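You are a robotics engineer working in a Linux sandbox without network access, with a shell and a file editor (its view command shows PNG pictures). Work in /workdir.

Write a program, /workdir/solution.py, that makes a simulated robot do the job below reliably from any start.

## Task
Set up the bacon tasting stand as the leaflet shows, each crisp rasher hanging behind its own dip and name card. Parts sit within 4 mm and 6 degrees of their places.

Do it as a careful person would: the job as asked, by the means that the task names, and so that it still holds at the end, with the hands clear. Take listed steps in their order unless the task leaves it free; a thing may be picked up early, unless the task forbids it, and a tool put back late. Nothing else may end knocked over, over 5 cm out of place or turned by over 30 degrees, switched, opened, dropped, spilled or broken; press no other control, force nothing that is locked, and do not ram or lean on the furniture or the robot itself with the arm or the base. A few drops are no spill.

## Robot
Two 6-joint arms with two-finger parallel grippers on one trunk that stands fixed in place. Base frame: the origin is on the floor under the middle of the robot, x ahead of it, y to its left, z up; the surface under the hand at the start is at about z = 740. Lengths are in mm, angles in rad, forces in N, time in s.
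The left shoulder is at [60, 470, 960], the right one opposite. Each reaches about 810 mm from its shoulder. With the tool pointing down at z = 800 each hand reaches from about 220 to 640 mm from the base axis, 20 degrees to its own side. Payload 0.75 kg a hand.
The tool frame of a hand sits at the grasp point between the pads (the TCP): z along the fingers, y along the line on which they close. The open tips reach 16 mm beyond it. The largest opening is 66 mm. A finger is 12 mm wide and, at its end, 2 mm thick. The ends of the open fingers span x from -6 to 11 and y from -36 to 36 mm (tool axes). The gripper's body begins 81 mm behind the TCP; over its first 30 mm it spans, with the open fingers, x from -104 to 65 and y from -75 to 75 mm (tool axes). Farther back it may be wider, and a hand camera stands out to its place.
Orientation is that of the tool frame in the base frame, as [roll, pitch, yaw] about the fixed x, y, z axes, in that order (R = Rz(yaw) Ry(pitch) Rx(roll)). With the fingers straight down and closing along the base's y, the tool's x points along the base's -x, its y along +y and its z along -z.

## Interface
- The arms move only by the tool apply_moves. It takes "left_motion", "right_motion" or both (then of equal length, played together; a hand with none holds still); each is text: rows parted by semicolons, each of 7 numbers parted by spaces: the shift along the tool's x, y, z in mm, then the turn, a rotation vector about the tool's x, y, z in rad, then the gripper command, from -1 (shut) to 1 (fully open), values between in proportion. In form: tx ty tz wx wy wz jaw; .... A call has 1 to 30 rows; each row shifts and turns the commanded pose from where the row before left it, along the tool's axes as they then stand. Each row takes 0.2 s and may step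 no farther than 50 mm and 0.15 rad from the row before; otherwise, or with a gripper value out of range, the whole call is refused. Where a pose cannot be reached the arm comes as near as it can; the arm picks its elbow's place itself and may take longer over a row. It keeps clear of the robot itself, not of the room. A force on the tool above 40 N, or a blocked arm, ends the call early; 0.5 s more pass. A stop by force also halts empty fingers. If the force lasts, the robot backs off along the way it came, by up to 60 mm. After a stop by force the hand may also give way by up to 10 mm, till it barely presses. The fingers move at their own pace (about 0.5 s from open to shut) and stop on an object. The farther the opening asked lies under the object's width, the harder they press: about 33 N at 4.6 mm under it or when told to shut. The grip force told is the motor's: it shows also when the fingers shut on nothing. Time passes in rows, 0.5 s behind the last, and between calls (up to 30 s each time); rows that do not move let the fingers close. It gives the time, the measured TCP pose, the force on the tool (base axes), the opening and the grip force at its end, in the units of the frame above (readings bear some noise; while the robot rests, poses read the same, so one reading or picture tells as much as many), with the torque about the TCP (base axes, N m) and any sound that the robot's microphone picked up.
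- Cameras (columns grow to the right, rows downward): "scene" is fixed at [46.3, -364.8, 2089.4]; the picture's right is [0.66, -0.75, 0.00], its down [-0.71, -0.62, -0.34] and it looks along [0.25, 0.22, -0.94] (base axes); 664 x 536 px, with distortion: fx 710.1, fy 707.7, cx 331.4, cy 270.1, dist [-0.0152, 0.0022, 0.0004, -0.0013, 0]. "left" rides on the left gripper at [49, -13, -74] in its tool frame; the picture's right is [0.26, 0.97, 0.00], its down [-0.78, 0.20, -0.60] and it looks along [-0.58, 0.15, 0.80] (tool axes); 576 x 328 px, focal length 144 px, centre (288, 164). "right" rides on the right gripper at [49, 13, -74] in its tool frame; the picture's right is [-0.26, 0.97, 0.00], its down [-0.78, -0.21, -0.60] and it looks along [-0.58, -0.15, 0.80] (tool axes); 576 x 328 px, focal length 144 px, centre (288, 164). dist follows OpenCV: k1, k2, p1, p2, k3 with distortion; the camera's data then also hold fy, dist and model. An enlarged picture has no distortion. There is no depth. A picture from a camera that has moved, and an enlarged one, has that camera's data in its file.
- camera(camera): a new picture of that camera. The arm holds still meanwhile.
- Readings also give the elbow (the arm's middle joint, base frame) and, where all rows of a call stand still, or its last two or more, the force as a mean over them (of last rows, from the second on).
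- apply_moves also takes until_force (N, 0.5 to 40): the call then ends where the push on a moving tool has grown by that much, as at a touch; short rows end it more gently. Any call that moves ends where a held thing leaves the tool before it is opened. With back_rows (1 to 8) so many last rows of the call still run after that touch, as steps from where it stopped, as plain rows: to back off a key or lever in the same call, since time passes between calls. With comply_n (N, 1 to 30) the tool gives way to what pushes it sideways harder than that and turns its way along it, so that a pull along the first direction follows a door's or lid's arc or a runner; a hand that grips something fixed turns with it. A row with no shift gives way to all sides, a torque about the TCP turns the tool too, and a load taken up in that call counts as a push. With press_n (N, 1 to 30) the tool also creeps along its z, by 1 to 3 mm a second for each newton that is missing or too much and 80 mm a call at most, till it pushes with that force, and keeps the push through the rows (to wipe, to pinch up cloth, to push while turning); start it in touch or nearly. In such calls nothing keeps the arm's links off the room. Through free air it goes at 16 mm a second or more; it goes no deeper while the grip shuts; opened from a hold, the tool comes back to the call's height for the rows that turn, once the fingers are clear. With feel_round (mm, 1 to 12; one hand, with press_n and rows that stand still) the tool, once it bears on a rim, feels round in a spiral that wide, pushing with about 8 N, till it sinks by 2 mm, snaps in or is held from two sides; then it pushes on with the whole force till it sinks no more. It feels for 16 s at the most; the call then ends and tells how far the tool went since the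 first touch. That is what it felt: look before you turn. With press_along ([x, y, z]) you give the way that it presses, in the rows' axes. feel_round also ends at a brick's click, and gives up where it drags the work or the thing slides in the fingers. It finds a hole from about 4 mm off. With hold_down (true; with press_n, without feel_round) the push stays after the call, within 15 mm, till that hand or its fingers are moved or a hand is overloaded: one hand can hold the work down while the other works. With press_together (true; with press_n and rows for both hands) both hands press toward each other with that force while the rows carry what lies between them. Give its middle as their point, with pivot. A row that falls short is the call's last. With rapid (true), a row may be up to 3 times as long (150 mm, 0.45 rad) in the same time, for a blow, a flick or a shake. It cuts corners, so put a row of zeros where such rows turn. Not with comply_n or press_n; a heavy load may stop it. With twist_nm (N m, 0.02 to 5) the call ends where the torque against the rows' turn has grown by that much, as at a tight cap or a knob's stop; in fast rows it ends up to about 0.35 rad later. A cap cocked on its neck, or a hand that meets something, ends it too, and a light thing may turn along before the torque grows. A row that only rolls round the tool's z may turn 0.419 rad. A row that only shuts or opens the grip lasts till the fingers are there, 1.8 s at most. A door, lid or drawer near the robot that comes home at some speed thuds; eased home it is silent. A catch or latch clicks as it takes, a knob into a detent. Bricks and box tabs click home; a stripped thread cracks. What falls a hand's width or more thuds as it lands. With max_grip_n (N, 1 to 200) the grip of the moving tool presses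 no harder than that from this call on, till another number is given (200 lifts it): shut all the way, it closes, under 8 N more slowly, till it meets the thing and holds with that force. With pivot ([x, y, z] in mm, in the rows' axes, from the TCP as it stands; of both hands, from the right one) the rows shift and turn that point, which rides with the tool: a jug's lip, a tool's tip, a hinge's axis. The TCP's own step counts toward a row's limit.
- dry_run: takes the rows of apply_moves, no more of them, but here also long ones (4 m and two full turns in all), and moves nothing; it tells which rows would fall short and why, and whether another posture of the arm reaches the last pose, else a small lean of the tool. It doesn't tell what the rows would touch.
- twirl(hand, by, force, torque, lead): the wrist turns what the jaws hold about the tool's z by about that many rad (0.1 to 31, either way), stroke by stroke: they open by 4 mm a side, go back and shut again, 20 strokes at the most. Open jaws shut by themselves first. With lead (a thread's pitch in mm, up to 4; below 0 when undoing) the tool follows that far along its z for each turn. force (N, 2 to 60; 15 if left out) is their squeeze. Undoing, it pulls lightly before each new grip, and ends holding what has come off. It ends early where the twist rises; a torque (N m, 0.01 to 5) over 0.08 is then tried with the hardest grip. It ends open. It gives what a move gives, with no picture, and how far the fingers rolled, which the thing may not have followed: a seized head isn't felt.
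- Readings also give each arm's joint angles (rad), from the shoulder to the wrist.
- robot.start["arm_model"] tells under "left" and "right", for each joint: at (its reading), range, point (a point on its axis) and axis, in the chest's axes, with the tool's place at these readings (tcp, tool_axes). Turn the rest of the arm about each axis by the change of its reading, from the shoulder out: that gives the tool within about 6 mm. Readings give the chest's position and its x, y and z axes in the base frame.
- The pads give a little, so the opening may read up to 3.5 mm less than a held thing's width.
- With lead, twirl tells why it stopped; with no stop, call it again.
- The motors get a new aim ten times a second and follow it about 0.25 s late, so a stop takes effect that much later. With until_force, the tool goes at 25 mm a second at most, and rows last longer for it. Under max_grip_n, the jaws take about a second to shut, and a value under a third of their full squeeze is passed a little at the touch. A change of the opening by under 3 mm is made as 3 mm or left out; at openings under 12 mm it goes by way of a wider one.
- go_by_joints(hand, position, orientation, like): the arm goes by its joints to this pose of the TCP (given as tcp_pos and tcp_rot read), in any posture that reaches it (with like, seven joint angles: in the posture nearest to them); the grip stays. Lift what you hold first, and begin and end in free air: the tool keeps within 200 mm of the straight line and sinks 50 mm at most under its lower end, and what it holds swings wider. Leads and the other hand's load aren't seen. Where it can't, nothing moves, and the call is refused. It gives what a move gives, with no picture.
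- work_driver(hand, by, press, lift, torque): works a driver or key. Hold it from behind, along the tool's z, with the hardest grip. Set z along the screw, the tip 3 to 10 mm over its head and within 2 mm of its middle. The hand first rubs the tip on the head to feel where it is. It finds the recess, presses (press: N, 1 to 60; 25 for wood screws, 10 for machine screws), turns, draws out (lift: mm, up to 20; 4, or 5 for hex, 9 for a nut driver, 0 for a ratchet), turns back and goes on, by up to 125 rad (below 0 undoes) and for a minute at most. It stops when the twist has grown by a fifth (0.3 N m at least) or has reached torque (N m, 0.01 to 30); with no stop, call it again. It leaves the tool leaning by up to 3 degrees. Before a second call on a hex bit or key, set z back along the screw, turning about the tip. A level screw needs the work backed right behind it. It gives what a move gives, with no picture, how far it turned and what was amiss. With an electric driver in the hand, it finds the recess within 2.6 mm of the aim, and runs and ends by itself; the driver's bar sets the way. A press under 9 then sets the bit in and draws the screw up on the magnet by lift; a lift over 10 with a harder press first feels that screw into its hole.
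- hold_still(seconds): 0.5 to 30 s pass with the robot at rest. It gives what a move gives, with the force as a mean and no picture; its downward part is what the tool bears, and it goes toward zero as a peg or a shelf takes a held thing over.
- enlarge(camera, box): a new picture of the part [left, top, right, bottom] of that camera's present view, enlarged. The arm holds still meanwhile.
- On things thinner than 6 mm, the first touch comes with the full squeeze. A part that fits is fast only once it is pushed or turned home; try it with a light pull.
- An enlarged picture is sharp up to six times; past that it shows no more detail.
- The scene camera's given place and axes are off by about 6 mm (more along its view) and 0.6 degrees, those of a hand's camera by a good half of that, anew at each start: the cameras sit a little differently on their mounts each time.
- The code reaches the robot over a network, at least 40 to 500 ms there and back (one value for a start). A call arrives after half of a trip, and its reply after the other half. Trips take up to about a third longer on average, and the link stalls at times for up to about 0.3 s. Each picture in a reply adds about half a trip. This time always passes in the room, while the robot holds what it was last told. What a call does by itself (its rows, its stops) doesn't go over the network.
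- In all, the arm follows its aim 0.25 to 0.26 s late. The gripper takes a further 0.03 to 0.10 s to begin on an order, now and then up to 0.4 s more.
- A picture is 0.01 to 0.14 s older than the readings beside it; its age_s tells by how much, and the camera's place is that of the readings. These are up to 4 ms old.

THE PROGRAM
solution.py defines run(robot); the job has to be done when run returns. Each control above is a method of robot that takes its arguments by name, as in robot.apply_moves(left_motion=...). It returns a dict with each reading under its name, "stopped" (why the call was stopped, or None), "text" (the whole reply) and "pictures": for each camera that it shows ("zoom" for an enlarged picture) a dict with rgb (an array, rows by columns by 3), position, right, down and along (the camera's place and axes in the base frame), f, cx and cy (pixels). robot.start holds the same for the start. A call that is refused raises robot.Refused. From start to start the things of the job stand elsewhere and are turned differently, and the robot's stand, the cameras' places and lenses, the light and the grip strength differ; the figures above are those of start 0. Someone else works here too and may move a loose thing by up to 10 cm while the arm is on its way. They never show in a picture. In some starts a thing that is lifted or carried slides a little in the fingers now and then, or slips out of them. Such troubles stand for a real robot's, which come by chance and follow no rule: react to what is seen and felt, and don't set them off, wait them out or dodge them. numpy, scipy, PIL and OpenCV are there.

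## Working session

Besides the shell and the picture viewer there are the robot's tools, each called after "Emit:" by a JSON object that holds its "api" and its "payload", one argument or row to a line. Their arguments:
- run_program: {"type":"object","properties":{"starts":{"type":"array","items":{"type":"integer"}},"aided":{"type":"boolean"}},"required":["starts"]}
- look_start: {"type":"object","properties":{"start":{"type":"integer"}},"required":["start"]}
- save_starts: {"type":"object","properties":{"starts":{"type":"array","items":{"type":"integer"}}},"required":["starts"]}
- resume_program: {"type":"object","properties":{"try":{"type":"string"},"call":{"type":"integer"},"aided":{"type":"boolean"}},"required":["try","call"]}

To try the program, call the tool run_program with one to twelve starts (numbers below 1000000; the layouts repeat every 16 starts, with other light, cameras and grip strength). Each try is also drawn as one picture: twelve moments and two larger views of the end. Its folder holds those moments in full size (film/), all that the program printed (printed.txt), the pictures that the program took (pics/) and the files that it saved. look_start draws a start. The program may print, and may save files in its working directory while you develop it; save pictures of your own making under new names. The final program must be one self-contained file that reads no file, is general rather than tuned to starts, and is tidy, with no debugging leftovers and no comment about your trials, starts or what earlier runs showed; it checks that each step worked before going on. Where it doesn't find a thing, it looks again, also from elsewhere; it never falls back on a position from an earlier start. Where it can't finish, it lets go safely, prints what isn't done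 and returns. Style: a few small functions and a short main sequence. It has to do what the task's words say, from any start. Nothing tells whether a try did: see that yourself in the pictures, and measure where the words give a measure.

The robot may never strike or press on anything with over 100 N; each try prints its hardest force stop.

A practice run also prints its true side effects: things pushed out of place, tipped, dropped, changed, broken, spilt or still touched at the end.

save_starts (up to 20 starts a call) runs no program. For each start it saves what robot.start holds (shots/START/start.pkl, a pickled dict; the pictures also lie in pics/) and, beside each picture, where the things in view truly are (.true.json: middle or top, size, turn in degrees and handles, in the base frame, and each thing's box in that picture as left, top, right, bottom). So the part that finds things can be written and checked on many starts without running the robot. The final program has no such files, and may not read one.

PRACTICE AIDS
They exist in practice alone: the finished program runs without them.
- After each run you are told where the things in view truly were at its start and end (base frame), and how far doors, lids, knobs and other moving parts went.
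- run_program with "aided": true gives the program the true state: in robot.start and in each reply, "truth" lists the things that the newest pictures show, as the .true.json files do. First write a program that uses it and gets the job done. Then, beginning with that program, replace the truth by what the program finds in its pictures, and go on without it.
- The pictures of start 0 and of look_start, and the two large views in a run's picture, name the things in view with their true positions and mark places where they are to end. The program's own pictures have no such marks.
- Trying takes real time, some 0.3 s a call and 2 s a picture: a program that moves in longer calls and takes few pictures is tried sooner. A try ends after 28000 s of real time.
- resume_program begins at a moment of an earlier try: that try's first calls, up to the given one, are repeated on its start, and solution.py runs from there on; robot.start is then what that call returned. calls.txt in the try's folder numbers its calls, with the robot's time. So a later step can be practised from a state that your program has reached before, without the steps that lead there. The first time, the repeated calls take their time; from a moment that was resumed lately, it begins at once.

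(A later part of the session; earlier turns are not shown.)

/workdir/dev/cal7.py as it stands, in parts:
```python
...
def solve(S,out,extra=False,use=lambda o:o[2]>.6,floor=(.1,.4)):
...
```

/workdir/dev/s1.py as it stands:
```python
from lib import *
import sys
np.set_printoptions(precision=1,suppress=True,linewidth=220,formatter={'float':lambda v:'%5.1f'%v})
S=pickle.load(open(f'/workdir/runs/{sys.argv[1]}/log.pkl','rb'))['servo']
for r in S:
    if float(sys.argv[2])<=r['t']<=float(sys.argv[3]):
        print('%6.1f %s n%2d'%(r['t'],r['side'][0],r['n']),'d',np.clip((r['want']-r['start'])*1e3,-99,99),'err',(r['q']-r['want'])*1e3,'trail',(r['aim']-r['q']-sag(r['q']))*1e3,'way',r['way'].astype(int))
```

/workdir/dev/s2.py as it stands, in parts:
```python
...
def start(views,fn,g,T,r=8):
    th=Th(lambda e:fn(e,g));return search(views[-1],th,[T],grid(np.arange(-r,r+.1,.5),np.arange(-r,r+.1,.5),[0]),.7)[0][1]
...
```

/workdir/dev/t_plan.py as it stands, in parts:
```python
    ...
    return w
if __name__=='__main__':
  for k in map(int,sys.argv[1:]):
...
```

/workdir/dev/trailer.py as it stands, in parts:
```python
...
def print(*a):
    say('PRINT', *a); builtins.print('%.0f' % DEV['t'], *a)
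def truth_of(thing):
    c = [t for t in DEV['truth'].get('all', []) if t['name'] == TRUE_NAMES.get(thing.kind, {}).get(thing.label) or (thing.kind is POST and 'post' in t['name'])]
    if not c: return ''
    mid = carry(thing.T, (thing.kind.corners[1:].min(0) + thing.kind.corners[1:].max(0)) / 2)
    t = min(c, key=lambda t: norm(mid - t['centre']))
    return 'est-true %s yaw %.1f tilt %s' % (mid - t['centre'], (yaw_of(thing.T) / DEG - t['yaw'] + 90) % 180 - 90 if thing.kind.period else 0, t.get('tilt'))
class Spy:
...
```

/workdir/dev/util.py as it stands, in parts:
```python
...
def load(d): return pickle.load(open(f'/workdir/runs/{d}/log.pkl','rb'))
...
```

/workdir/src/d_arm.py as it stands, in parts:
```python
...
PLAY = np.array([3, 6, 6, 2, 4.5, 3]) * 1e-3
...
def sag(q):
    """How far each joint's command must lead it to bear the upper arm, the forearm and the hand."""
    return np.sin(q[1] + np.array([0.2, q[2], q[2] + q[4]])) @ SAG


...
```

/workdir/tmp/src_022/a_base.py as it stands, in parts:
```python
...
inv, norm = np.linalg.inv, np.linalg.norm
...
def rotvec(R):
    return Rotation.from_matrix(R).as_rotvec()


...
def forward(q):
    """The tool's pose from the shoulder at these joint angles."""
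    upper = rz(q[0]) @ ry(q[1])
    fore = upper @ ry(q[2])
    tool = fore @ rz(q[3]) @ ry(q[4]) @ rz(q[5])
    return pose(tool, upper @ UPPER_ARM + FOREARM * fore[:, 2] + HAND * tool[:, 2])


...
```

```bash
cd /workdir/dev; sed -i "s/'way',r\['way'\].astype(int))/'way',r['way'].astype(int),'q2 %.2f'%r['q'][2])/" s1.py; python s1.py 024_start8 640 740 | cut -c1-200
```

```text
 641.8 r n11 d [ 18.8  99.0 -99.0 -17.6  24.4  46.5] err [-10.1  13.3 -21.5   5.3  24.7  -7.9] trail [ 17.9   1.2  33.4  -7.3 -35.3  10.9] way [ 1  1  1  1 -1 -1] q2 0.50
 645.5 r n 6 d [ 10.1 -13.3  21.5  -5.3 -24.7   7.9] err [ -5.6  -7.9 -10.7  -1.0  17.8  -6.2] trail [ 18.4 -13.1  28.7  -3.6 -34.3  13.2] way [ 1 -1  1  1 -1 -1] q2 0.51
 648.4 r n 6 d [  5.6   7.9  10.7   1.0 -17.8   6.2] err [ -1.4   3.5 -21.7   1.6  21.5   0.8] trail [ 18.5  10.1  47.8  -5.5 -47.0  10.8] way [ 1  1  1  1 -1 -1] q2 0.50
 651.2 r n 6 d [  1.4  -3.5  21.7  -1.6 -21.5  -0.8] err [ -1.0  -5.4   3.5   2.0   1.7  -3.9] trail [ 19.2 -12.0  31.5  -7.1 -36.2  14.9] way [ 1 -1  1  1 -1 -1] q2 0.52
 653.9 r n 3 d [  1.0   6.5  17.7   0.8 -22.4  -4.8] err [  0.5   3.2  22.4   0.8 -17.3  -0.4] trail [ 18.4  11.3  10.0  -7.4 -18.5  14.4] way [ 1  1  1  1 -1 -1] q2 0.56
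 656.1 r n 4 d [-12.2 -99.0  99.0   7.5 -10.1 -24.9] err [-12.3  -2.4 -17.3   8.2  29.3 -17.5] trail [  9.3 -12.5  23.3  -6.2 -24.9  14.5] way [-1 -1  1  1  1 -1] q2 0.70
 658.4 r n11 d [ 24.0  99.0 -99.0 -19.4  18.8  51.6] err [ -9.6  12.0 -28.7   0.4  33.1  -6.3] trail [ 17.4   4.2  40.7  -2.5 -42.5   9.3] way [ 1  1  1  1 -1 -1] q2 0.49
 662.2 r n 6 d [ 17.4   7.8  -8.8  -4.9 -19.5  20.8] err [-10.5  -3.2 -29.3   5.2  30.3 -12.0] trail [ 18.3 -10.9  41.3  -7.3 -39.6  15.0] way [ 1 -1  1  1 -1 -1] q2 0.45
 664.9 r n 6 d [ 11.3 -14.4  95.0   0.6 -75.4  -6.0] err [-10.4   9.1 -48.0   4.1  39.8  -6.0] trail [ 18.2   7.2  60.0  -6.2 -49.1   9.0] way [ 1  1  1  1 -1 -1] q2 0.50
 667.7 r n 6 d [ 10.2 -18.1  65.0  -3.0 -47.1   2.6] err [ -9.7  -1.0 -19.7   3.3  28.6 -13.1] trail [ 17.5  17.2  31.7  -5.4 -37.9  16.1] way [ 1  1  1  1 -1 -1] q2 0.55
 670.4 r n 3 d [  9.7   4.3  36.6  -0.4 -47.3   5.0] err [-10.0   1.4  -6.3   2.4  12.3 -10.2] trail [ 17.8  14.8  18.3  -4.5 -21.7  13.2] way [ 1  1  1  1 -1 -1] q2 0.58
 672.6 r n 4 d [  5.0 -99.0  99.0  -1.5  -6.7   6.9] err [ -9.7  10.4 -28.2   8.2  30.6 -16.2] trail [ 12.7 -25.2  34.1 -10.2 -26.1  19.2] way [ 1 -1  1 -1  1  1] q2 0.69
 674.9 r n10 d [ 11.7  99.0 -99.0 -13.3  -2.0  30.8] err [-11.1   4.8 -23.5   4.7  23.6  -7.8] trail [ 19.0   6.3  35.5  -6.0 -32.9   9.6] way [ 1  1  1  1 -1 -1] q2 0.55
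 678.5 r n 2 d [ 11.1  -4.8  23.5  -4.7 -23.6   7.8] err [ -4.7 -12.6  -9.5   2.5  14.6  -7.4] trail [ 18.1  -9.7  27.5 -10.5 -29.9  19.5] way [ 1 -1  1 -1 -1  1] q2 0.56
 680.5 r n 3 d [  4.7  12.6   9.5  -2.5 -14.6   7.4] err [ -4.4  -1.9   4.3  -2.4   7.6  -5.7] trail [ 20.2  15.3  18.4  -6.9 -28.9  21.5] way [ 1  1  1 -1 -1  1] q2 0.58
 682.7 r n 1 d [  4.4   1.9  -4.3   2.4  -7.6   5.7] err [ -1.0  -2.8 -14.7   2.4  17.0  -4.3] trail [ 19.0  17.2  20.4  -6.1 -42.1  23.0] way [ 1  1 -1  1 -1  1] q2 0.56
 684.4 r n 2 d [  1.0   2.8  14.7  -2.4 -17.0   4.3] err [ -1.0  -0.5  13.4   3.9  -4.5  -2.5] trail [ 14.9  16.2  12.0 -12.9 -26.6  23.4] way [ 0  1  1 -1 -1  1] q2 0.58
 686.4 r n 3 d [  1.0   2.8   5.4  -1.0 -15.1  -5.8] err [ -0.6  -2.3   7.6  -0.7   2.0  -3.2] trail [ 19.1  18.3  11.8  -5.7 -30.8  16.8] way [ 1  1  1  1 -1 -1] q2 0.60
 688.5 r n 3 d [-14.1 -99.0  99.0   6.7  -6.2 -15.6] err [-13.7  -9.3 -12.5   7.8  27.9 -20.6] trail [ 10.7  -5.6  18.5  -5.8 -23.4  17.6] way [-1 -1  1  1  1 -1] q2 0.71
 690.8 r n12 d [ 28.4  99.0 -99.0 -16.6  -4.1  47.8] err [-11.6   5.5  -6.1   4.8  19.5 -18.2] trail [ 19.4  13.5  18.1  -6.7 -28.9  21.2] way [ 1  1  1  1 -1 -1] q2 0.57
 694.7 r n 6 d [ 11.6  -5.5   6.1  -4.8 -19.5  18.2] err [ -4.7 -11.2   7.5   2.5   8.0  -7.5] trail [ 18.3  -1.6   7.5  -6.8 -23.3  16.5] way [ 1 -1  1  1 -1 -1] q2 0.58
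 697.5 r n 6 d [  4.7  11.2  -7.5  -2.5  -8.0   7.5] err [ -1.7  -4.2  -1.9   0.6  10.5  -4.2] trail [ 18.7  27.6  11.4  -6.8 -31.8  18.8] way [ 1  1  1  1 -1 -1] q2 0.57
 700.2 r n 6 d [  1.7   4.2   1.9  -0.6 -10.5   4.2] err [ -1.2   1.2 -11.1   0.4  11.2  -2.3] trail [ 19.5  25.4  22.0  -7.0 -40.4  20.0] way [ 1  1  1  1 -1 -1] q2 0.56
 703.0 r n 3 d [  1.2   1.1  30.0   2.6 -30.8  -6.1] err [ -0.9   1.9   4.9   1.1  -3.4   0.8] trail [ 20.1  23.8  14.3  -8.0 -34.2  18.7] way [ 1  1  1  1 -1 -1] q2 0.60
 705.3 r n 4 d [-12.4 -99.0  99.0   4.5  -1.3 -18.2] err [-15.9  -2.2  -7.9   9.7  24.1 -21.8] trail [ 12.9 -12.7  13.9  -7.7 -19.6  18.8] way [-1 -1  1  1  1 -1] q2 0.71
 707.6 r n11 d [ 29.3  99.0 -99.0 -18.1   0.2  47.6] err [-11.7  -1.8   2.7   6.0  11.2 -14.8] trail [ 19.5  17.8   7.2  -8.8 -20.5  17.8] way [ 1  1  1  1 -1 -1] q2 0.57
 711.4 r n 6 d [ 20.6  17.5 -33.9 -10.7  -0.1  29.6] err [-11.1  -7.6  -6.1   4.1  23.2 -12.6] trail [ 18.9  23.6  16.0  -7.0 -32.5  15.6] way [ 1  1  1  1 -1 -1] q2 0.53
 714.1 r n 6 d [ 12.0  12.6  13.6  -2.8 -35.2   8.7] err [-11.6  -9.8   5.3   3.9  18.1 -13.4] trail [ 19.4  25.9   4.6  -6.8 -27.4  16.4] way [ 1  1  1  1 -1 -1] q2 0.55
 716.9 r n 6 d [ 12.4  18.1 -25.9  -5.8  -6.9  19.1] err [-12.6  -9.1 -11.8   4.3  22.4 -15.0] trail [ 20.4  25.2  21.7  -7.1 -31.7  18.0] way [ 1  1  1  1 -1 -1] q2 0.52
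 719.6 r n 3 d [ 12.6  10.7  32.0  -1.4 -42.7   6.5] err [-11.9  -7.1  -1.4   2.8  16.4 -12.4] trail [ 19.7  23.2  11.4  -5.7 -25.7  15.4] way [ 1  1  1  1 -1 -1] q2 0.55
 721.9 r n 3 d [-17.0 -99.0  99.0   9.7 -30.4 -27.0] err [-15.4  -2.3  -7.0   6.2  26.7 -21.2] trail [ 12.4 -12.6  13.0  -4.2 -31.2  18.2] way [-1 -1  1  1 -1 -1] q2 0.72
 724.1 r n11 d [ 29.7  99.0 -99.0 -12.1 -21.7  39.8] err [-11.9  -6.6  -5.5   5.3  23.6 -17.3] trail [ 19.7  22.6  15.0  -6.4 -34.1  20.3] way [ 1  1  1  1 -1 -1] q2 0.61
 727.8 r n 3 d [ 11.9   6.6   5.5  -5.3 -23.6  17.3] err [ -6.1  -5.1  -0.9   5.2  14.2 -13.6] trail [ 19.8  24.4  13.2 -11.8 -30.7  26.2] way [ 1  1  1 -1 -1  1] q2 0.61
 730.0 r n 2 d [  6.1   5.1   0.9  -5.2 -14.2  13.6] err [ -5.0  -2.0 -10.4   1.8  16.9  -5.4] trail [ 21.7  23.8  16.4 -11.0 -39.4  24.0] way [ 1  1  0 -1 -1  1] q2 0.60
 731.9 r n 2 d [  5.0   2.0  10.4  -1.8 -16.9   5.4] err [ -2.1   0.5   1.2   1.8  -2.6  -1.9] trail [ 21.3  22.4  11.5 -11.9 -25.9  23.2] way [ 1  1  1 -1 -1  1] q2 0.61
 733.9 r n 1 d [  2.1  -0.5  -1.2  -1.8   2.6   1.9] err [ -1.8  -0.1   4.3   0.4   0.6  -1.9] trail [ 22.1   7.1  -5.4 -11.4 -14.3  24.2] way [ 1  0 -1 -1  1  1] q2 0.62
 735.6 r n 3 d [  1.8   3.4  12.6   2.6 -19.4  -6.2] err [  1.6  -1.7  10.9  -0.9  -0.1  -2.6] trail [ 19.6  24.3  -0.5  -6.5 -27.4  20.0] way [ 1  1  1  1 -1 -1] q2 0.64
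 737.8 r n 3 d [ -0.2 -99.0  81.2  -0.9   8.0   7.6] err [-13.5  -5.1  -8.1   8.0  22.1 -21.6] trail [ 13.5  -9.8  14.1  -8.0 -17.7  24.6] way [ 0 -1  1  0  1  1] q2 0.71
 739.9 r n10 d [ 12.2  99.0 -99.0  -9.2 -11.3  24.8] err [-17.9  -2.0   7.8   9.2   9.0 -17.5] trail [ 20.9  19.1   2.2  -7.2 -18.4  19.3] way [ 1  1  1  1 -1 -1] q2 0.62
```

```bash
cd /workdir/dev; grep REPLY ../runs/024_start8/dev.txt | head; python - <<'E'
import pickle
s=pickle.load(open('../shots/8/start.pkl','rb'))
print(s['arm_model']['right'])
E
cat > sv12.py <<'E'
from lib import *
import sys
np.set_printoptions(precision=1,suppress=True,linewidth=220,formatter={'float':lambda v:'%5.1f'%v})
S=[r for r in pickle.load(open(f'/workdir/runs/{sys.argv[1]}/log.pkl','rb'))['servo'] if r['side']==sys.argv[2]]
k=int(sys.argv[3]) if len(sys.argv)>3 else 12
for i in range(0,len(S),k):
    D=[]
    for r in S[i:i+k]:
        q=r['q'];act=q+sag(q)+r['way']*(PLAY+np.eye(6)[1]*.4*abs(sag(q)))
        A,B=forward(act),forward(r['aim']);D.append(np.r_[(A-B)[:3,3],rotvec(A[:3,:3]@B[:3,:3].T)*1e3])
    print('%6.0f'%S[i]['t'],np.median(D,0),'sd',np.std(D,0),'min elbow %.2f'%min(r['aim'][2] for r in S[i:i+k]),'at',forward(S[i]['q'])[:3,3].round())
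E
python sv12.py 024_start8 right
```

```text
{'at': [0.91228, 0.31957, 0.0, 1.37323, 0.0007, 1.46974, 0.906], 'range': [[-3.05433, 3.05433], [-1.81514, 1.22173], [0.0, 0.0], [0.03491, 3.10669], [-3.05433, 3.05433], [-1.8326, 2.19911], [-3.05433, 3.05433]], 'point': [[60.0, -470.0, -48.1], [60.0, -470.0, 0.0], [60.0, -470.0, 0.0], [152.3, -350.8, 266.1], [273.7, -193.7, 241.8], [334.5, -115.2, 229.6], [333.1, -116.9, 124.9]], 'axis': [[0.0, 0.0, 1.0], [-0.7909, 0.6119, 0.0], [0.0, 0.0, 0.0], [-0.7909, 0.6119, 0.0], [0.6074, 0.785, -0.1217], [-0.7909, 0.612, 0.0007], [-0.0134, -0.0162, -0.9998]], 'slides': [False, False, False, False, False, False, False], 'tcp': [331.9, -118.5, 29.9], 'tool_axes': [[-0.9999, -0.0053, 0.0127], [-0.0055, 0.9999, -0.0162], [-0.0126, -0.0162, -0.9998]]}
    11 [ -0.0  -1.9  -3.2  -4.5   2.9  -1.4] sd [  0.6   1.4   2.7   3.0   3.5   2.8] min elbow 0.42 at [ -1.0 -300.0 119.0]
    85 [ -0.9  -2.0  -3.7  -4.8   5.0   0.8] sd [  0.7   0.7   2.7   1.5   4.4   2.8] min elbow 0.46 at [610.0 260.0 -84.0]
   116 [ -0.6  -4.1  -1.8  -5.4   5.1   0.7] sd [  0.7   1.0   2.6   2.1   3.8   4.0] min elbow 0.52 at [607.0 258.0 -81.0]
   146 [ -0.2  -4.2  -0.3  -4.9   1.6   1.8] sd [  1.1   1.5   1.6   1.3   3.3   3.8] min elbow 0.55 at [607.0 259.0 -80.0]
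   174 [  0.3  -3.9   0.1  -3.6   1.1   1.8] sd [  0.8   1.1   2.3   1.6   3.3   3.8] min elbow 0.54 at [609.0 255.0 -76.0]
   204 [  0.6  -4.0   1.0  -3.1   0.7   4.7] sd [  0.9   1.1   2.8   1.7   4.0   3.0] min elbow 0.54 at [609.0 256.0 -74.0]
   235 [  0.2  -4.3   2.4  -2.7   1.9   6.2] sd [  0.7   1.0   1.9   1.4   3.0   3.1] min elbow 0.51 at [608.0 255.0 -76.0]
   264 [  0.9  -2.7   1.4  -3.1  -0.6   7.8] sd [  0.6   1.4   2.0   2.2   1.9   3.1] min elbow 0.60 at [604.0 255.0 -79.0]
   296 [  1.4  -3.5   2.1  -3.1  -0.3   4.8] sd [  0.9   1.3   2.4   2.7   3.8   4.8] min elbow 0.60 at [607.0 255.0 -74.0]
   324 [  1.8  -4.0   0.5  -2.1   3.1   4.9] sd [  0.7   1.5   3.4   2.0   4.6   3.3] min elbow 0.60 at [608.0 255.0 -71.0]
   353 [  2.1  -4.3   3.5  -2.2  -0.8   9.3] sd [  0.6   1.2   2.7   1.5   3.5   3.8] min elbow 0.58 at [597.0 240.0 -50.0]
   386 [  2.4  -4.3   2.2  -3.6  -1.4   7.9] sd [  0.7   1.7   3.7   1.9   4.3   4.2] min elbow 0.58 at [610.0 256.0 -79.0]
   414 [  2.7  -5.0   3.1  -3.2  -0.5   6.4] sd [  0.5   1.1   3.5   1.6   4.3   3.1] min elbow 0.54 at [610.0 254.0 -79.0]
   446 [  2.3  -4.1   4.7  -0.6   0.1  11.3] sd [  0.9   0.7   2.0   1.0   2.5   2.4] min elbow 0.60 at [641.0 270.0 -82.0]
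   477 [  2.3  -5.6   2.9  -1.4   1.5   9.2] sd [  0.7   1.0   2.0   2.9   2.5   2.1] min elbow 0.65 at [638.0 268.0 -80.0]
   507 [  2.5  -5.6   5.2   1.2  -0.6  10.0] sd [  0.7   1.6   2.3   2.6   2.9   2.6] min elbow 0.63 at [630.0 259.0 -49.0]
   537 [  2.4  -5.9   5.9   2.0  -1.9   9.3] sd [  0.7   1.0   3.5   2.0   3.8   2.0] min elbow 0.60 at [641.0 269.0 -85.0]
   569 [  2.1  -7.3   4.6   2.0   1.2   9.0] sd [  0.9   1.3   3.0   3.1   4.4   3.8] min elbow 0.60 at [640.0 269.0 -91.0]
   598 [  1.2  -7.3   3.4   1.9   4.0  10.2] sd [  0.6   1.0   3.4   1.5   4.4   3.7] min elbow 0.43 at [639.0 271.0 -85.0]
   632 [  1.0  -7.8   3.4   2.3   4.0   9.5] sd [  0.7   1.0   4.4   1.3   4.7   4.3] min elbow 0.52 at [628.0 189.0 -82.0]
   662 [  0.9  -7.6   6.5   2.0  -0.7  11.3] sd [  1.1   1.3   4.1   2.0   6.3   3.6] min elbow 0.49 at [630.0 191.0 -71.0]
   691 [ -0.2  -8.6   7.0   1.7   2.7  11.6] sd [  0.7   0.4   3.1   1.4   4.0   2.7] min elbow 0.53 at [623.0 188.0 -82.0]
   724 [ -0.1  -9.3   5.7   1.7   1.9  12.6] sd [  0.8   0.9   3.1   1.2   3.7   3.6] min elbow 0.60 at [622.0 185.0 -76.0]
   754 [ -0.4  -9.9   4.7   1.1   0.0   8.9] sd [  0.8   0.8   3.4   2.3   4.3   3.2] min elbow 0.50 at [611.0 178.0 -53.0]
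   785 [ -1.4  -9.5   4.4   1.0  -0.5  11.2] sd [  0.6   0.9   4.4   2.4   6.5   2.8] min elbow 0.47 at [626.0 195.0 -77.0]
   818 [ -0.6  -9.6   5.8   5.5   0.4  12.2] sd [  0.7   1.4   1.8   1.2   2.2   2.7] min elbow 0.49 at [626.0 195.0 -79.0]
   848 [ -0.5  -9.9   5.8   4.1   0.9  10.5] sd [  0.8   0.9   1.4   1.8   3.2   2.3] min elbow 0.77 at [538.0 167.0 -82.0]
   880 [ -0.6  -8.9   6.3   3.1   1.4  12.3] sd [  0.9   1.2   1.6   2.3   3.0   2.1] min elbow 0.77 at [541.0 164.0 -78.0]
   911 [ -0.3  -9.0   6.3   2.9   1.4  13.3] sd [  0.4   0.8   1.3   1.0   2.7   2.6] min elbow 0.78 at [541.0 165.0 -80.0]
   940 [ -0.1  -7.7   6.7   2.1   0.7  12.9] sd [  0.4   0.7   1.1   0.9   2.2   2.1] min elbow 0.75 at [539.0 168.0 -81.0]
   971 [ -0.3  -7.5   6.1   3.3   2.9  10.4] sd [  0.6   0.6   0.6   1.3   2.9   1.6] min elbow 0.79 at [538.0 167.0 -88.0]
  1005 [ -0.8  -7.3   5.6   1.8   1.6  11.7] sd [  0.6   1.2   1.6   1.4   3.4   1.6] min elbow 1.18 at [530.0 143.0 -56.0]
  1034 [ -0.4  -8.0   6.4   2.3   1.2  11.5] sd [  0.6   1.3   0.7   1.0   3.2   2.1] min elbow 1.17 at [532.0 165.0 -88.0]
  1063 [  0.2  -7.9   6.2   2.5   2.0  10.1] sd [  0.8   0.9   0.8   1.4   3.3   2.8] min elbow 1.18 at [531.0 165.0 -80.0]
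  1094 [  0.8  -8.1   6.8   0.7   2.5  11.5] sd [  0.7   0.9   0.9   1.5   2.7   1.9] min elbow 1.21 at [521.0 153.0 -49.0]
  1123 [  1.7  -7.6   6.4   0.5  -0.2  11.5] sd [  0.6   0.6   0.5   2.1   2.0   2.3] min elbow 1.20 at [529.0 163.0 -86.0]
  1151 [  1.0  -7.6   6.2   1.1  -0.3  10.8] sd [  0.9   0.8   1.3   1.2   2.9   2.6] min elbow 1.21 at [523.0 155.0 -54.0]
```

```bash
cd /workdir/dev; cat > sv13.py <<'E'
from lib import *
import sys
np.set_printoptions(precision=2,suppress=True,linewidth=220)
def series():
    for run in sorted(glob.glob('../runs/02[23]_*')):
        S=pickle.load(open(run+'/log.pkl','rb'))['servo']
        for side in('left','right'):
            R=[r for r in S if r['side']==side and 'aim' in r]
            if len(R)>30:yield run,R
DATA=list(series());print(len(DATA),sum(len(R) for _,R in DATA))
def jac(q):
    T=forward(q);return np.stack([np.r_[rotvec(forward(q+d)[:3,:3]@T[:3,:3].T),(forward(q+d)-T)[:3,3]] for d in np.eye(6)*1e-5],1)/1e-5
for _,R in DATA:
    for r in R:
        q=r['q'];r['J']=J=jac(q);p=forward(q)[:3,3];K=np.eye(6);K[3:,:3]=np.cross(np.eye(3),p).T  # twist about the shoulder -> twist at the tool
        r['K']=K;r['H']=np.linalg.solve(J,K)
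        r['y']=r['aim']-q-sag(q)-r['way']*(PLAY+np.eye(6)[1]*.4*abs(sag(q)))
        r['ok']=(r['way']!=0)&(abs(q-r['start'])>2e-3)&bool(r['learn'])
def score(pred,name):
    E=[[],[],[]]
    for _,R in DATA:
        for r,p in zip(R,pred(R)):
            if r['learn'] and r['ok'].sum()>=4:
                e=(r['J']@((r['y']-p)*r['ok']))[3:];far=norm(forward(r['q'])[:3,3]-forward(r['start'])[:3,3])
                E[0 if far>80 else 1 if far>10 else 2].append([norm(e[:2]),abs(e[2])])
    print(name,*['| n %d lat %.2f %.2f z %.2f %.2f'%(len(e),*np.percentile(e,[50,90],axis=0).T.ravel()) for e in E])
def current(R,g=.45):
    b=np.zeros(6);pl=np.zeros(6)
    for r in R:
        p=b+r['way']*pl;yield p
        s=np.clip(r['y']-p,-.012,.012)*abs(r['way'])*r['learn'];b=b+g*s;pl=pl+.05*r['way']*s
def cart(R,g=.45):
    D=np.zeros(6);pl=np.zeros(6)
    for r in R:
        p=r['H']@D+r['way']*pl;yield p
        s=np.clip(r['y']-p,-.012,.012)*abs(r['way'])*r['learn'];D=D+g*np.linalg.solve(r['H'],s);pl=pl+.05*r['way']*s
def kf(R,qr=6e-4,qt=.3,noise=np.array([1,3,3.5,1.5,2.5,1.5])*1e-3,b0=2e-3,qb=0,p0=3e-3,strict=True):
    x=np.zeros(18);P=np.diag(np.r_[[3e-3]*3,[2]*3,np.ones(6)*b0,np.ones(6)*p0]**2)
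    for r in R:
        H=np.c_[r['H'],np.eye(6),np.diag(r['way'])];yield H@x
        Ki=inv(r['K']);P[:6,:6]+=Ki@np.diag(np.repeat([qr,qt],3)**2)@Ki.T;P[6:12,6:12]+=np.eye(6)*qb**2
        k=r['ok'] if strict else (r['way']!=0)&bool(r['learn'])
        if k.any():
            H=H[k];G=P@H.T@inv(H@P@H.T+np.diag(noise[k]**2));x=x+G@np.clip(r['y'][k]-H@x,-.012,.012);P=P-G@H@P
if __name__=='__main__':
    score(current,'current');score(lambda R:current(R,.3),'current.3');score(cart,'cart');score(lambda R:cart(R,.3),'cart.3');score(lambda R:cart(R,.2),'cart.2')
    score(kf,'kf');score(lambda R:kf(R,strict=False),'kf loose');score(lambda R:kf(R,b0=0),'kf nob');score(lambda R:kf(R,qb=5e-4),'kf qb');score(lambda R:kf(R,qr=3e-4,qt=.15),'kf slow');score(lambda R:kf(R,qr=1e-3,qt=.6),'kf fast')
E
python sv13.py
```

```text
26 2867
current | n 867 lat 1.82 4.02 z 1.48 5.36 | n 700 lat 1.20 2.58 z 1.27 3.91 | n 281 lat 1.16 2.49 z 0.95 3.27
current.3 | n 867 lat 1.74 3.77 z 1.41 5.18 | n 700 lat 1.16 2.51 z 1.18 3.76 | n 281 lat 1.12 2.44 z 0.99 3.22
cart | n 867 lat 1.40 2.77 z 1.59 3.71 | n 700 lat 1.21 2.52 z 1.16 3.87 | n 281 lat 1.09 2.39 z 1.04 3.02
cart.3 | n 867 lat 1.31 2.60 z 1.51 3.58 | n 700 lat 1.17 2.40 z 1.11 3.69 | n 281 lat 1.09 2.34 z 0.99 3.13
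cart.2 | n 867 lat 1.27 2.52 z 1.50 3.54 | n 700 lat 1.15 2.36 z 1.09 3.63 | n 281 lat 1.10 2.33 z 1.02 3.02
kf | n 867 lat 1.42 2.73 z 1.18 2.87 | n 700 lat 1.17 2.40 z 0.99 3.52 | n 281 lat 1.10 2.13 z 0.95 3.25
kf loose | n 867 lat 1.45 2.71 z 1.16 2.92 | n 700 lat 1.14 2.32 z 1.01 3.37 | n 281 lat 1.08 2.15 z 0.88 3.14
kf nob | n 867 lat 1.42 2.76 z 1.44 3.52 | n 700 lat 1.25 2.57 z 1.23 3.98 | n 281 lat 1.16 2.34 z 1.22 3.80
kf qb | n 867 lat 1.42 2.81 z 1.13 2.83 | n 700 lat 1.17 2.38 z 1.04 3.49 | n 281 lat 1.07 2.20 z 0.97 3.19
kf slow | n 867 lat 1.38 2.71 z 1.12 2.89 | n 700 lat 1.13 2.27 z 0.98 3.43 | n 281 lat 1.10 2.15 z 1.03 3.25
kf fast | n 867 lat 1.48 2.79 z 1.21 3.02 | n 700 lat 1.23 2.53 z 1.09 3.36 | n 281 lat 1.09 2.27 z 1.00 3.35
```

```bash
cd /workdir/dev; grep -h "PUT the .* cup\|hold gap 4\|aim .*cup\|insert .*gap', 4\|fit the .* cup .*" ../runs/023_start2/dev.txt | awk '$1<600' | sed 's/the //g; s/est-true/e-t/; s/  */ /g; s/\[ /[/g' | cut -c1-150 | head -60
```

```text
 261.0 #100 fit chilli cup 0.87 [-1.2 -0.2 3. ] [0.3 -0. -0. ]
 270.6 #104 PUT chilli cup left corner 0 tilt 36 lean 0 slope 0.0 cost 3.0 at [442.5 -120.2 748. ] on stand
 276.4 #107 fit chilli cup 0.83 [2.6 0.1 2.6] [0. 0.5 -0. ]
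 276.4 #107 hold gap 44.8 e-t [0.7 -2.4 2.2] yaw 0.0 tilt 0
 276.4 #107 aim e-t [2.1 -3.2 1.1] yaw -0.5 tilt 0 v004_aim_chilli_cup
 290.0 #113 insert False 0 (array([1.5, -1. , 11.3]), 'gap', 44.8)
 294.9 #117 fit chilli cup 0.85 [0. 0.1 0.1] [0. 1.2 -0. ]
 294.9 #117 hold gap 44.8 e-t [1. -2.5 1.7] yaw 0.0 tilt 1
 294.9 #117 aim e-t [1.7 -3.1 1.1] yaw -0.5 tilt 0 v005_aim_chilli_cup
 308.6 #123 insert False 0 (array([1.5, -1.7, 11.9]), 'gap', 44.8)
 313.3 #127 fit chilli cup 0.83 [0. -0. -0.1] [-0. -0. 0.]
 313.3 #127 hold gap 44.8 e-t [1.1 -3. 1.2] yaw 0.0 tilt 0
 313.3 #127 aim e-t [1.8 -3.1 1.1] yaw -0.5 tilt 0 v006_aim_chilli_cup
 327.5 #133 insert True 2.5 (array([-1.3, 0.9, 1.1]), 'gap', 44.8)
 335.0 #139 fit chilli cup 0.94 [-0.5 -0.5 0.3] [0.4 -0.2 -0. ]
 349.5 #143 fit herb cup 0.86 [-1.1 -0.1 3. ] [0.2 -0.2 -0. ]
 364.9 #150 PUT herb cup left corner 0 tilt 36 lean 0 slope 0.0 cost 1.5 at [260. -120. 740.] on None
 371.0 #153 fit herb cup 0.92 [-0.4 0.2 1. ] [-0.1 -0.3 0. ]
 371.0 #153 hold gap 44.8 e-t [-0.1 -1.9 0.7] yaw 0.0 tilt 1
 386.8 #160 insert True 0 (array([0.2, -0.4, -0.1]), 'gap', 44.8)
 395.0 #166 fit herb cup 0.84 [-1.8 -0.2 0.6] [0.2 -0.2 -0. ]
 426.2 #173 fit herb cup 0.91 [-0.1 0.5 -0.2] [0.1 -0.1 0. ]
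 435.7 #177 PUT herb cup right corner 0 tilt 0 lean 0 slope 0.0 cost 0.0 at [448. -199.6 748.8] on stand
 439.9 #180 fit herb cup 0.93 [0.1 -0.3 0. ] [-0. -0. 0.]
 439.9 #180 hold gap 45.1 e-t [1.4 -3.1 0.8] yaw 0.0 tilt 0
 439.9 #180 aim e-t [2.8 -3.6 -0.5] yaw -0.6 tilt 0 v011_aim_herb_cup
 450.5 #184 insert True 0 (array([0.6, 0.4, 0.8]), 'gap', 45.1)
 458.3 #190 fit herb cup 0.95 [-0.5 0.3 0.8] [0.2 0.1 0. ]
 485.3 #196 fit pepper cup 0.82 [-1.3 -0.1 3.2] [0.3 0. 0. ]
 496.9 #201 PUT pepper cup left corner 0 tilt 36 lean 0 slope 0.0 cost 1.4 at [436.8 -40.6 747.6] on stand
 501.5 #204 fit pepper cup 0.81 [1.5 0.1 1.8] [-0.1 1.2 0. ]
 501.5 #204 hold gap 44.8 e-t [1.1 -2.5 1.8] yaw 0.0 tilt 1
 501.5 #204 aim e-t [2.8 -2.9 0.6] yaw -0.4 tilt 0 v014_aim_pepper_cup
 507.8 #206 insert False 0 (array([1. , -0.5, 11.4]), 'gap', 44.8)
 512.4 #210 fit pepper cup 0.81 [-0. 0. 0.1] [-0.1 -0.8 0. ]
 512.4 #210 hold gap 44.8 e-t [1.4 -2.1 2.1] yaw 0.0 tilt 1
 512.4 #210 aim e-t [2.6 -2.8 1. ] yaw -0.4 tilt 0 v015_aim_pepper_cup
 522.6 #214 insert True 0 (array([1.1, -0.7, 0.1]), 'gap', 44.8)
 530.3 #220 fit pepper cup 0.93 [1.1 0.3 0.8] [0.1 0.1 -0. ]
 540.1 #224 fit maple cup 0.88 [0.3 0.7 1.3] [0.1 -0. -0. ]
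 552.0 #229 PUT maple cup left corner 0 tilt 0 lean 0 slope 0.0 cost 0.6 at [430.5 39.8 748.7] on stand
 556.9 #232 fit maple cup 0.92 [0.4 0.1 0.1] [0.4 -0. 0. ]
 556.9 #232 hold gap 44.8 e-t [2.6 -3.4 0.7] yaw 0.0 tilt 0
 556.9 #232 aim e-t [2.7 -3.6 -0.5] yaw -0.6 tilt 0 v018_aim_maple_cup
 572.3 #239 insert True 0 (array([0.9, -0.6, 1. ]), 'gap', 44.8)
 581.0 #245 fit maple cup 0.96 [0.8 1. 0.8] [0.2 0. 0. ]
 596.8 #250 fit maple cup 0.93 [0.4 0.6 0. ] [0.1 0.1 -0. ]
 596.8 #250 fit pepper cup 0.95 [0.5 0.7 -0. ] [0. 0.1 -0. ]
 596.8 #250 fit chilli cup 0.96 [-1. -0.8 0. ] [0.3 -0.2 -0. ]
 596.8 #250 fit herb cup 0.96 [-0.5 0. 0.2] [0.3 -0.2 -0. ]
```

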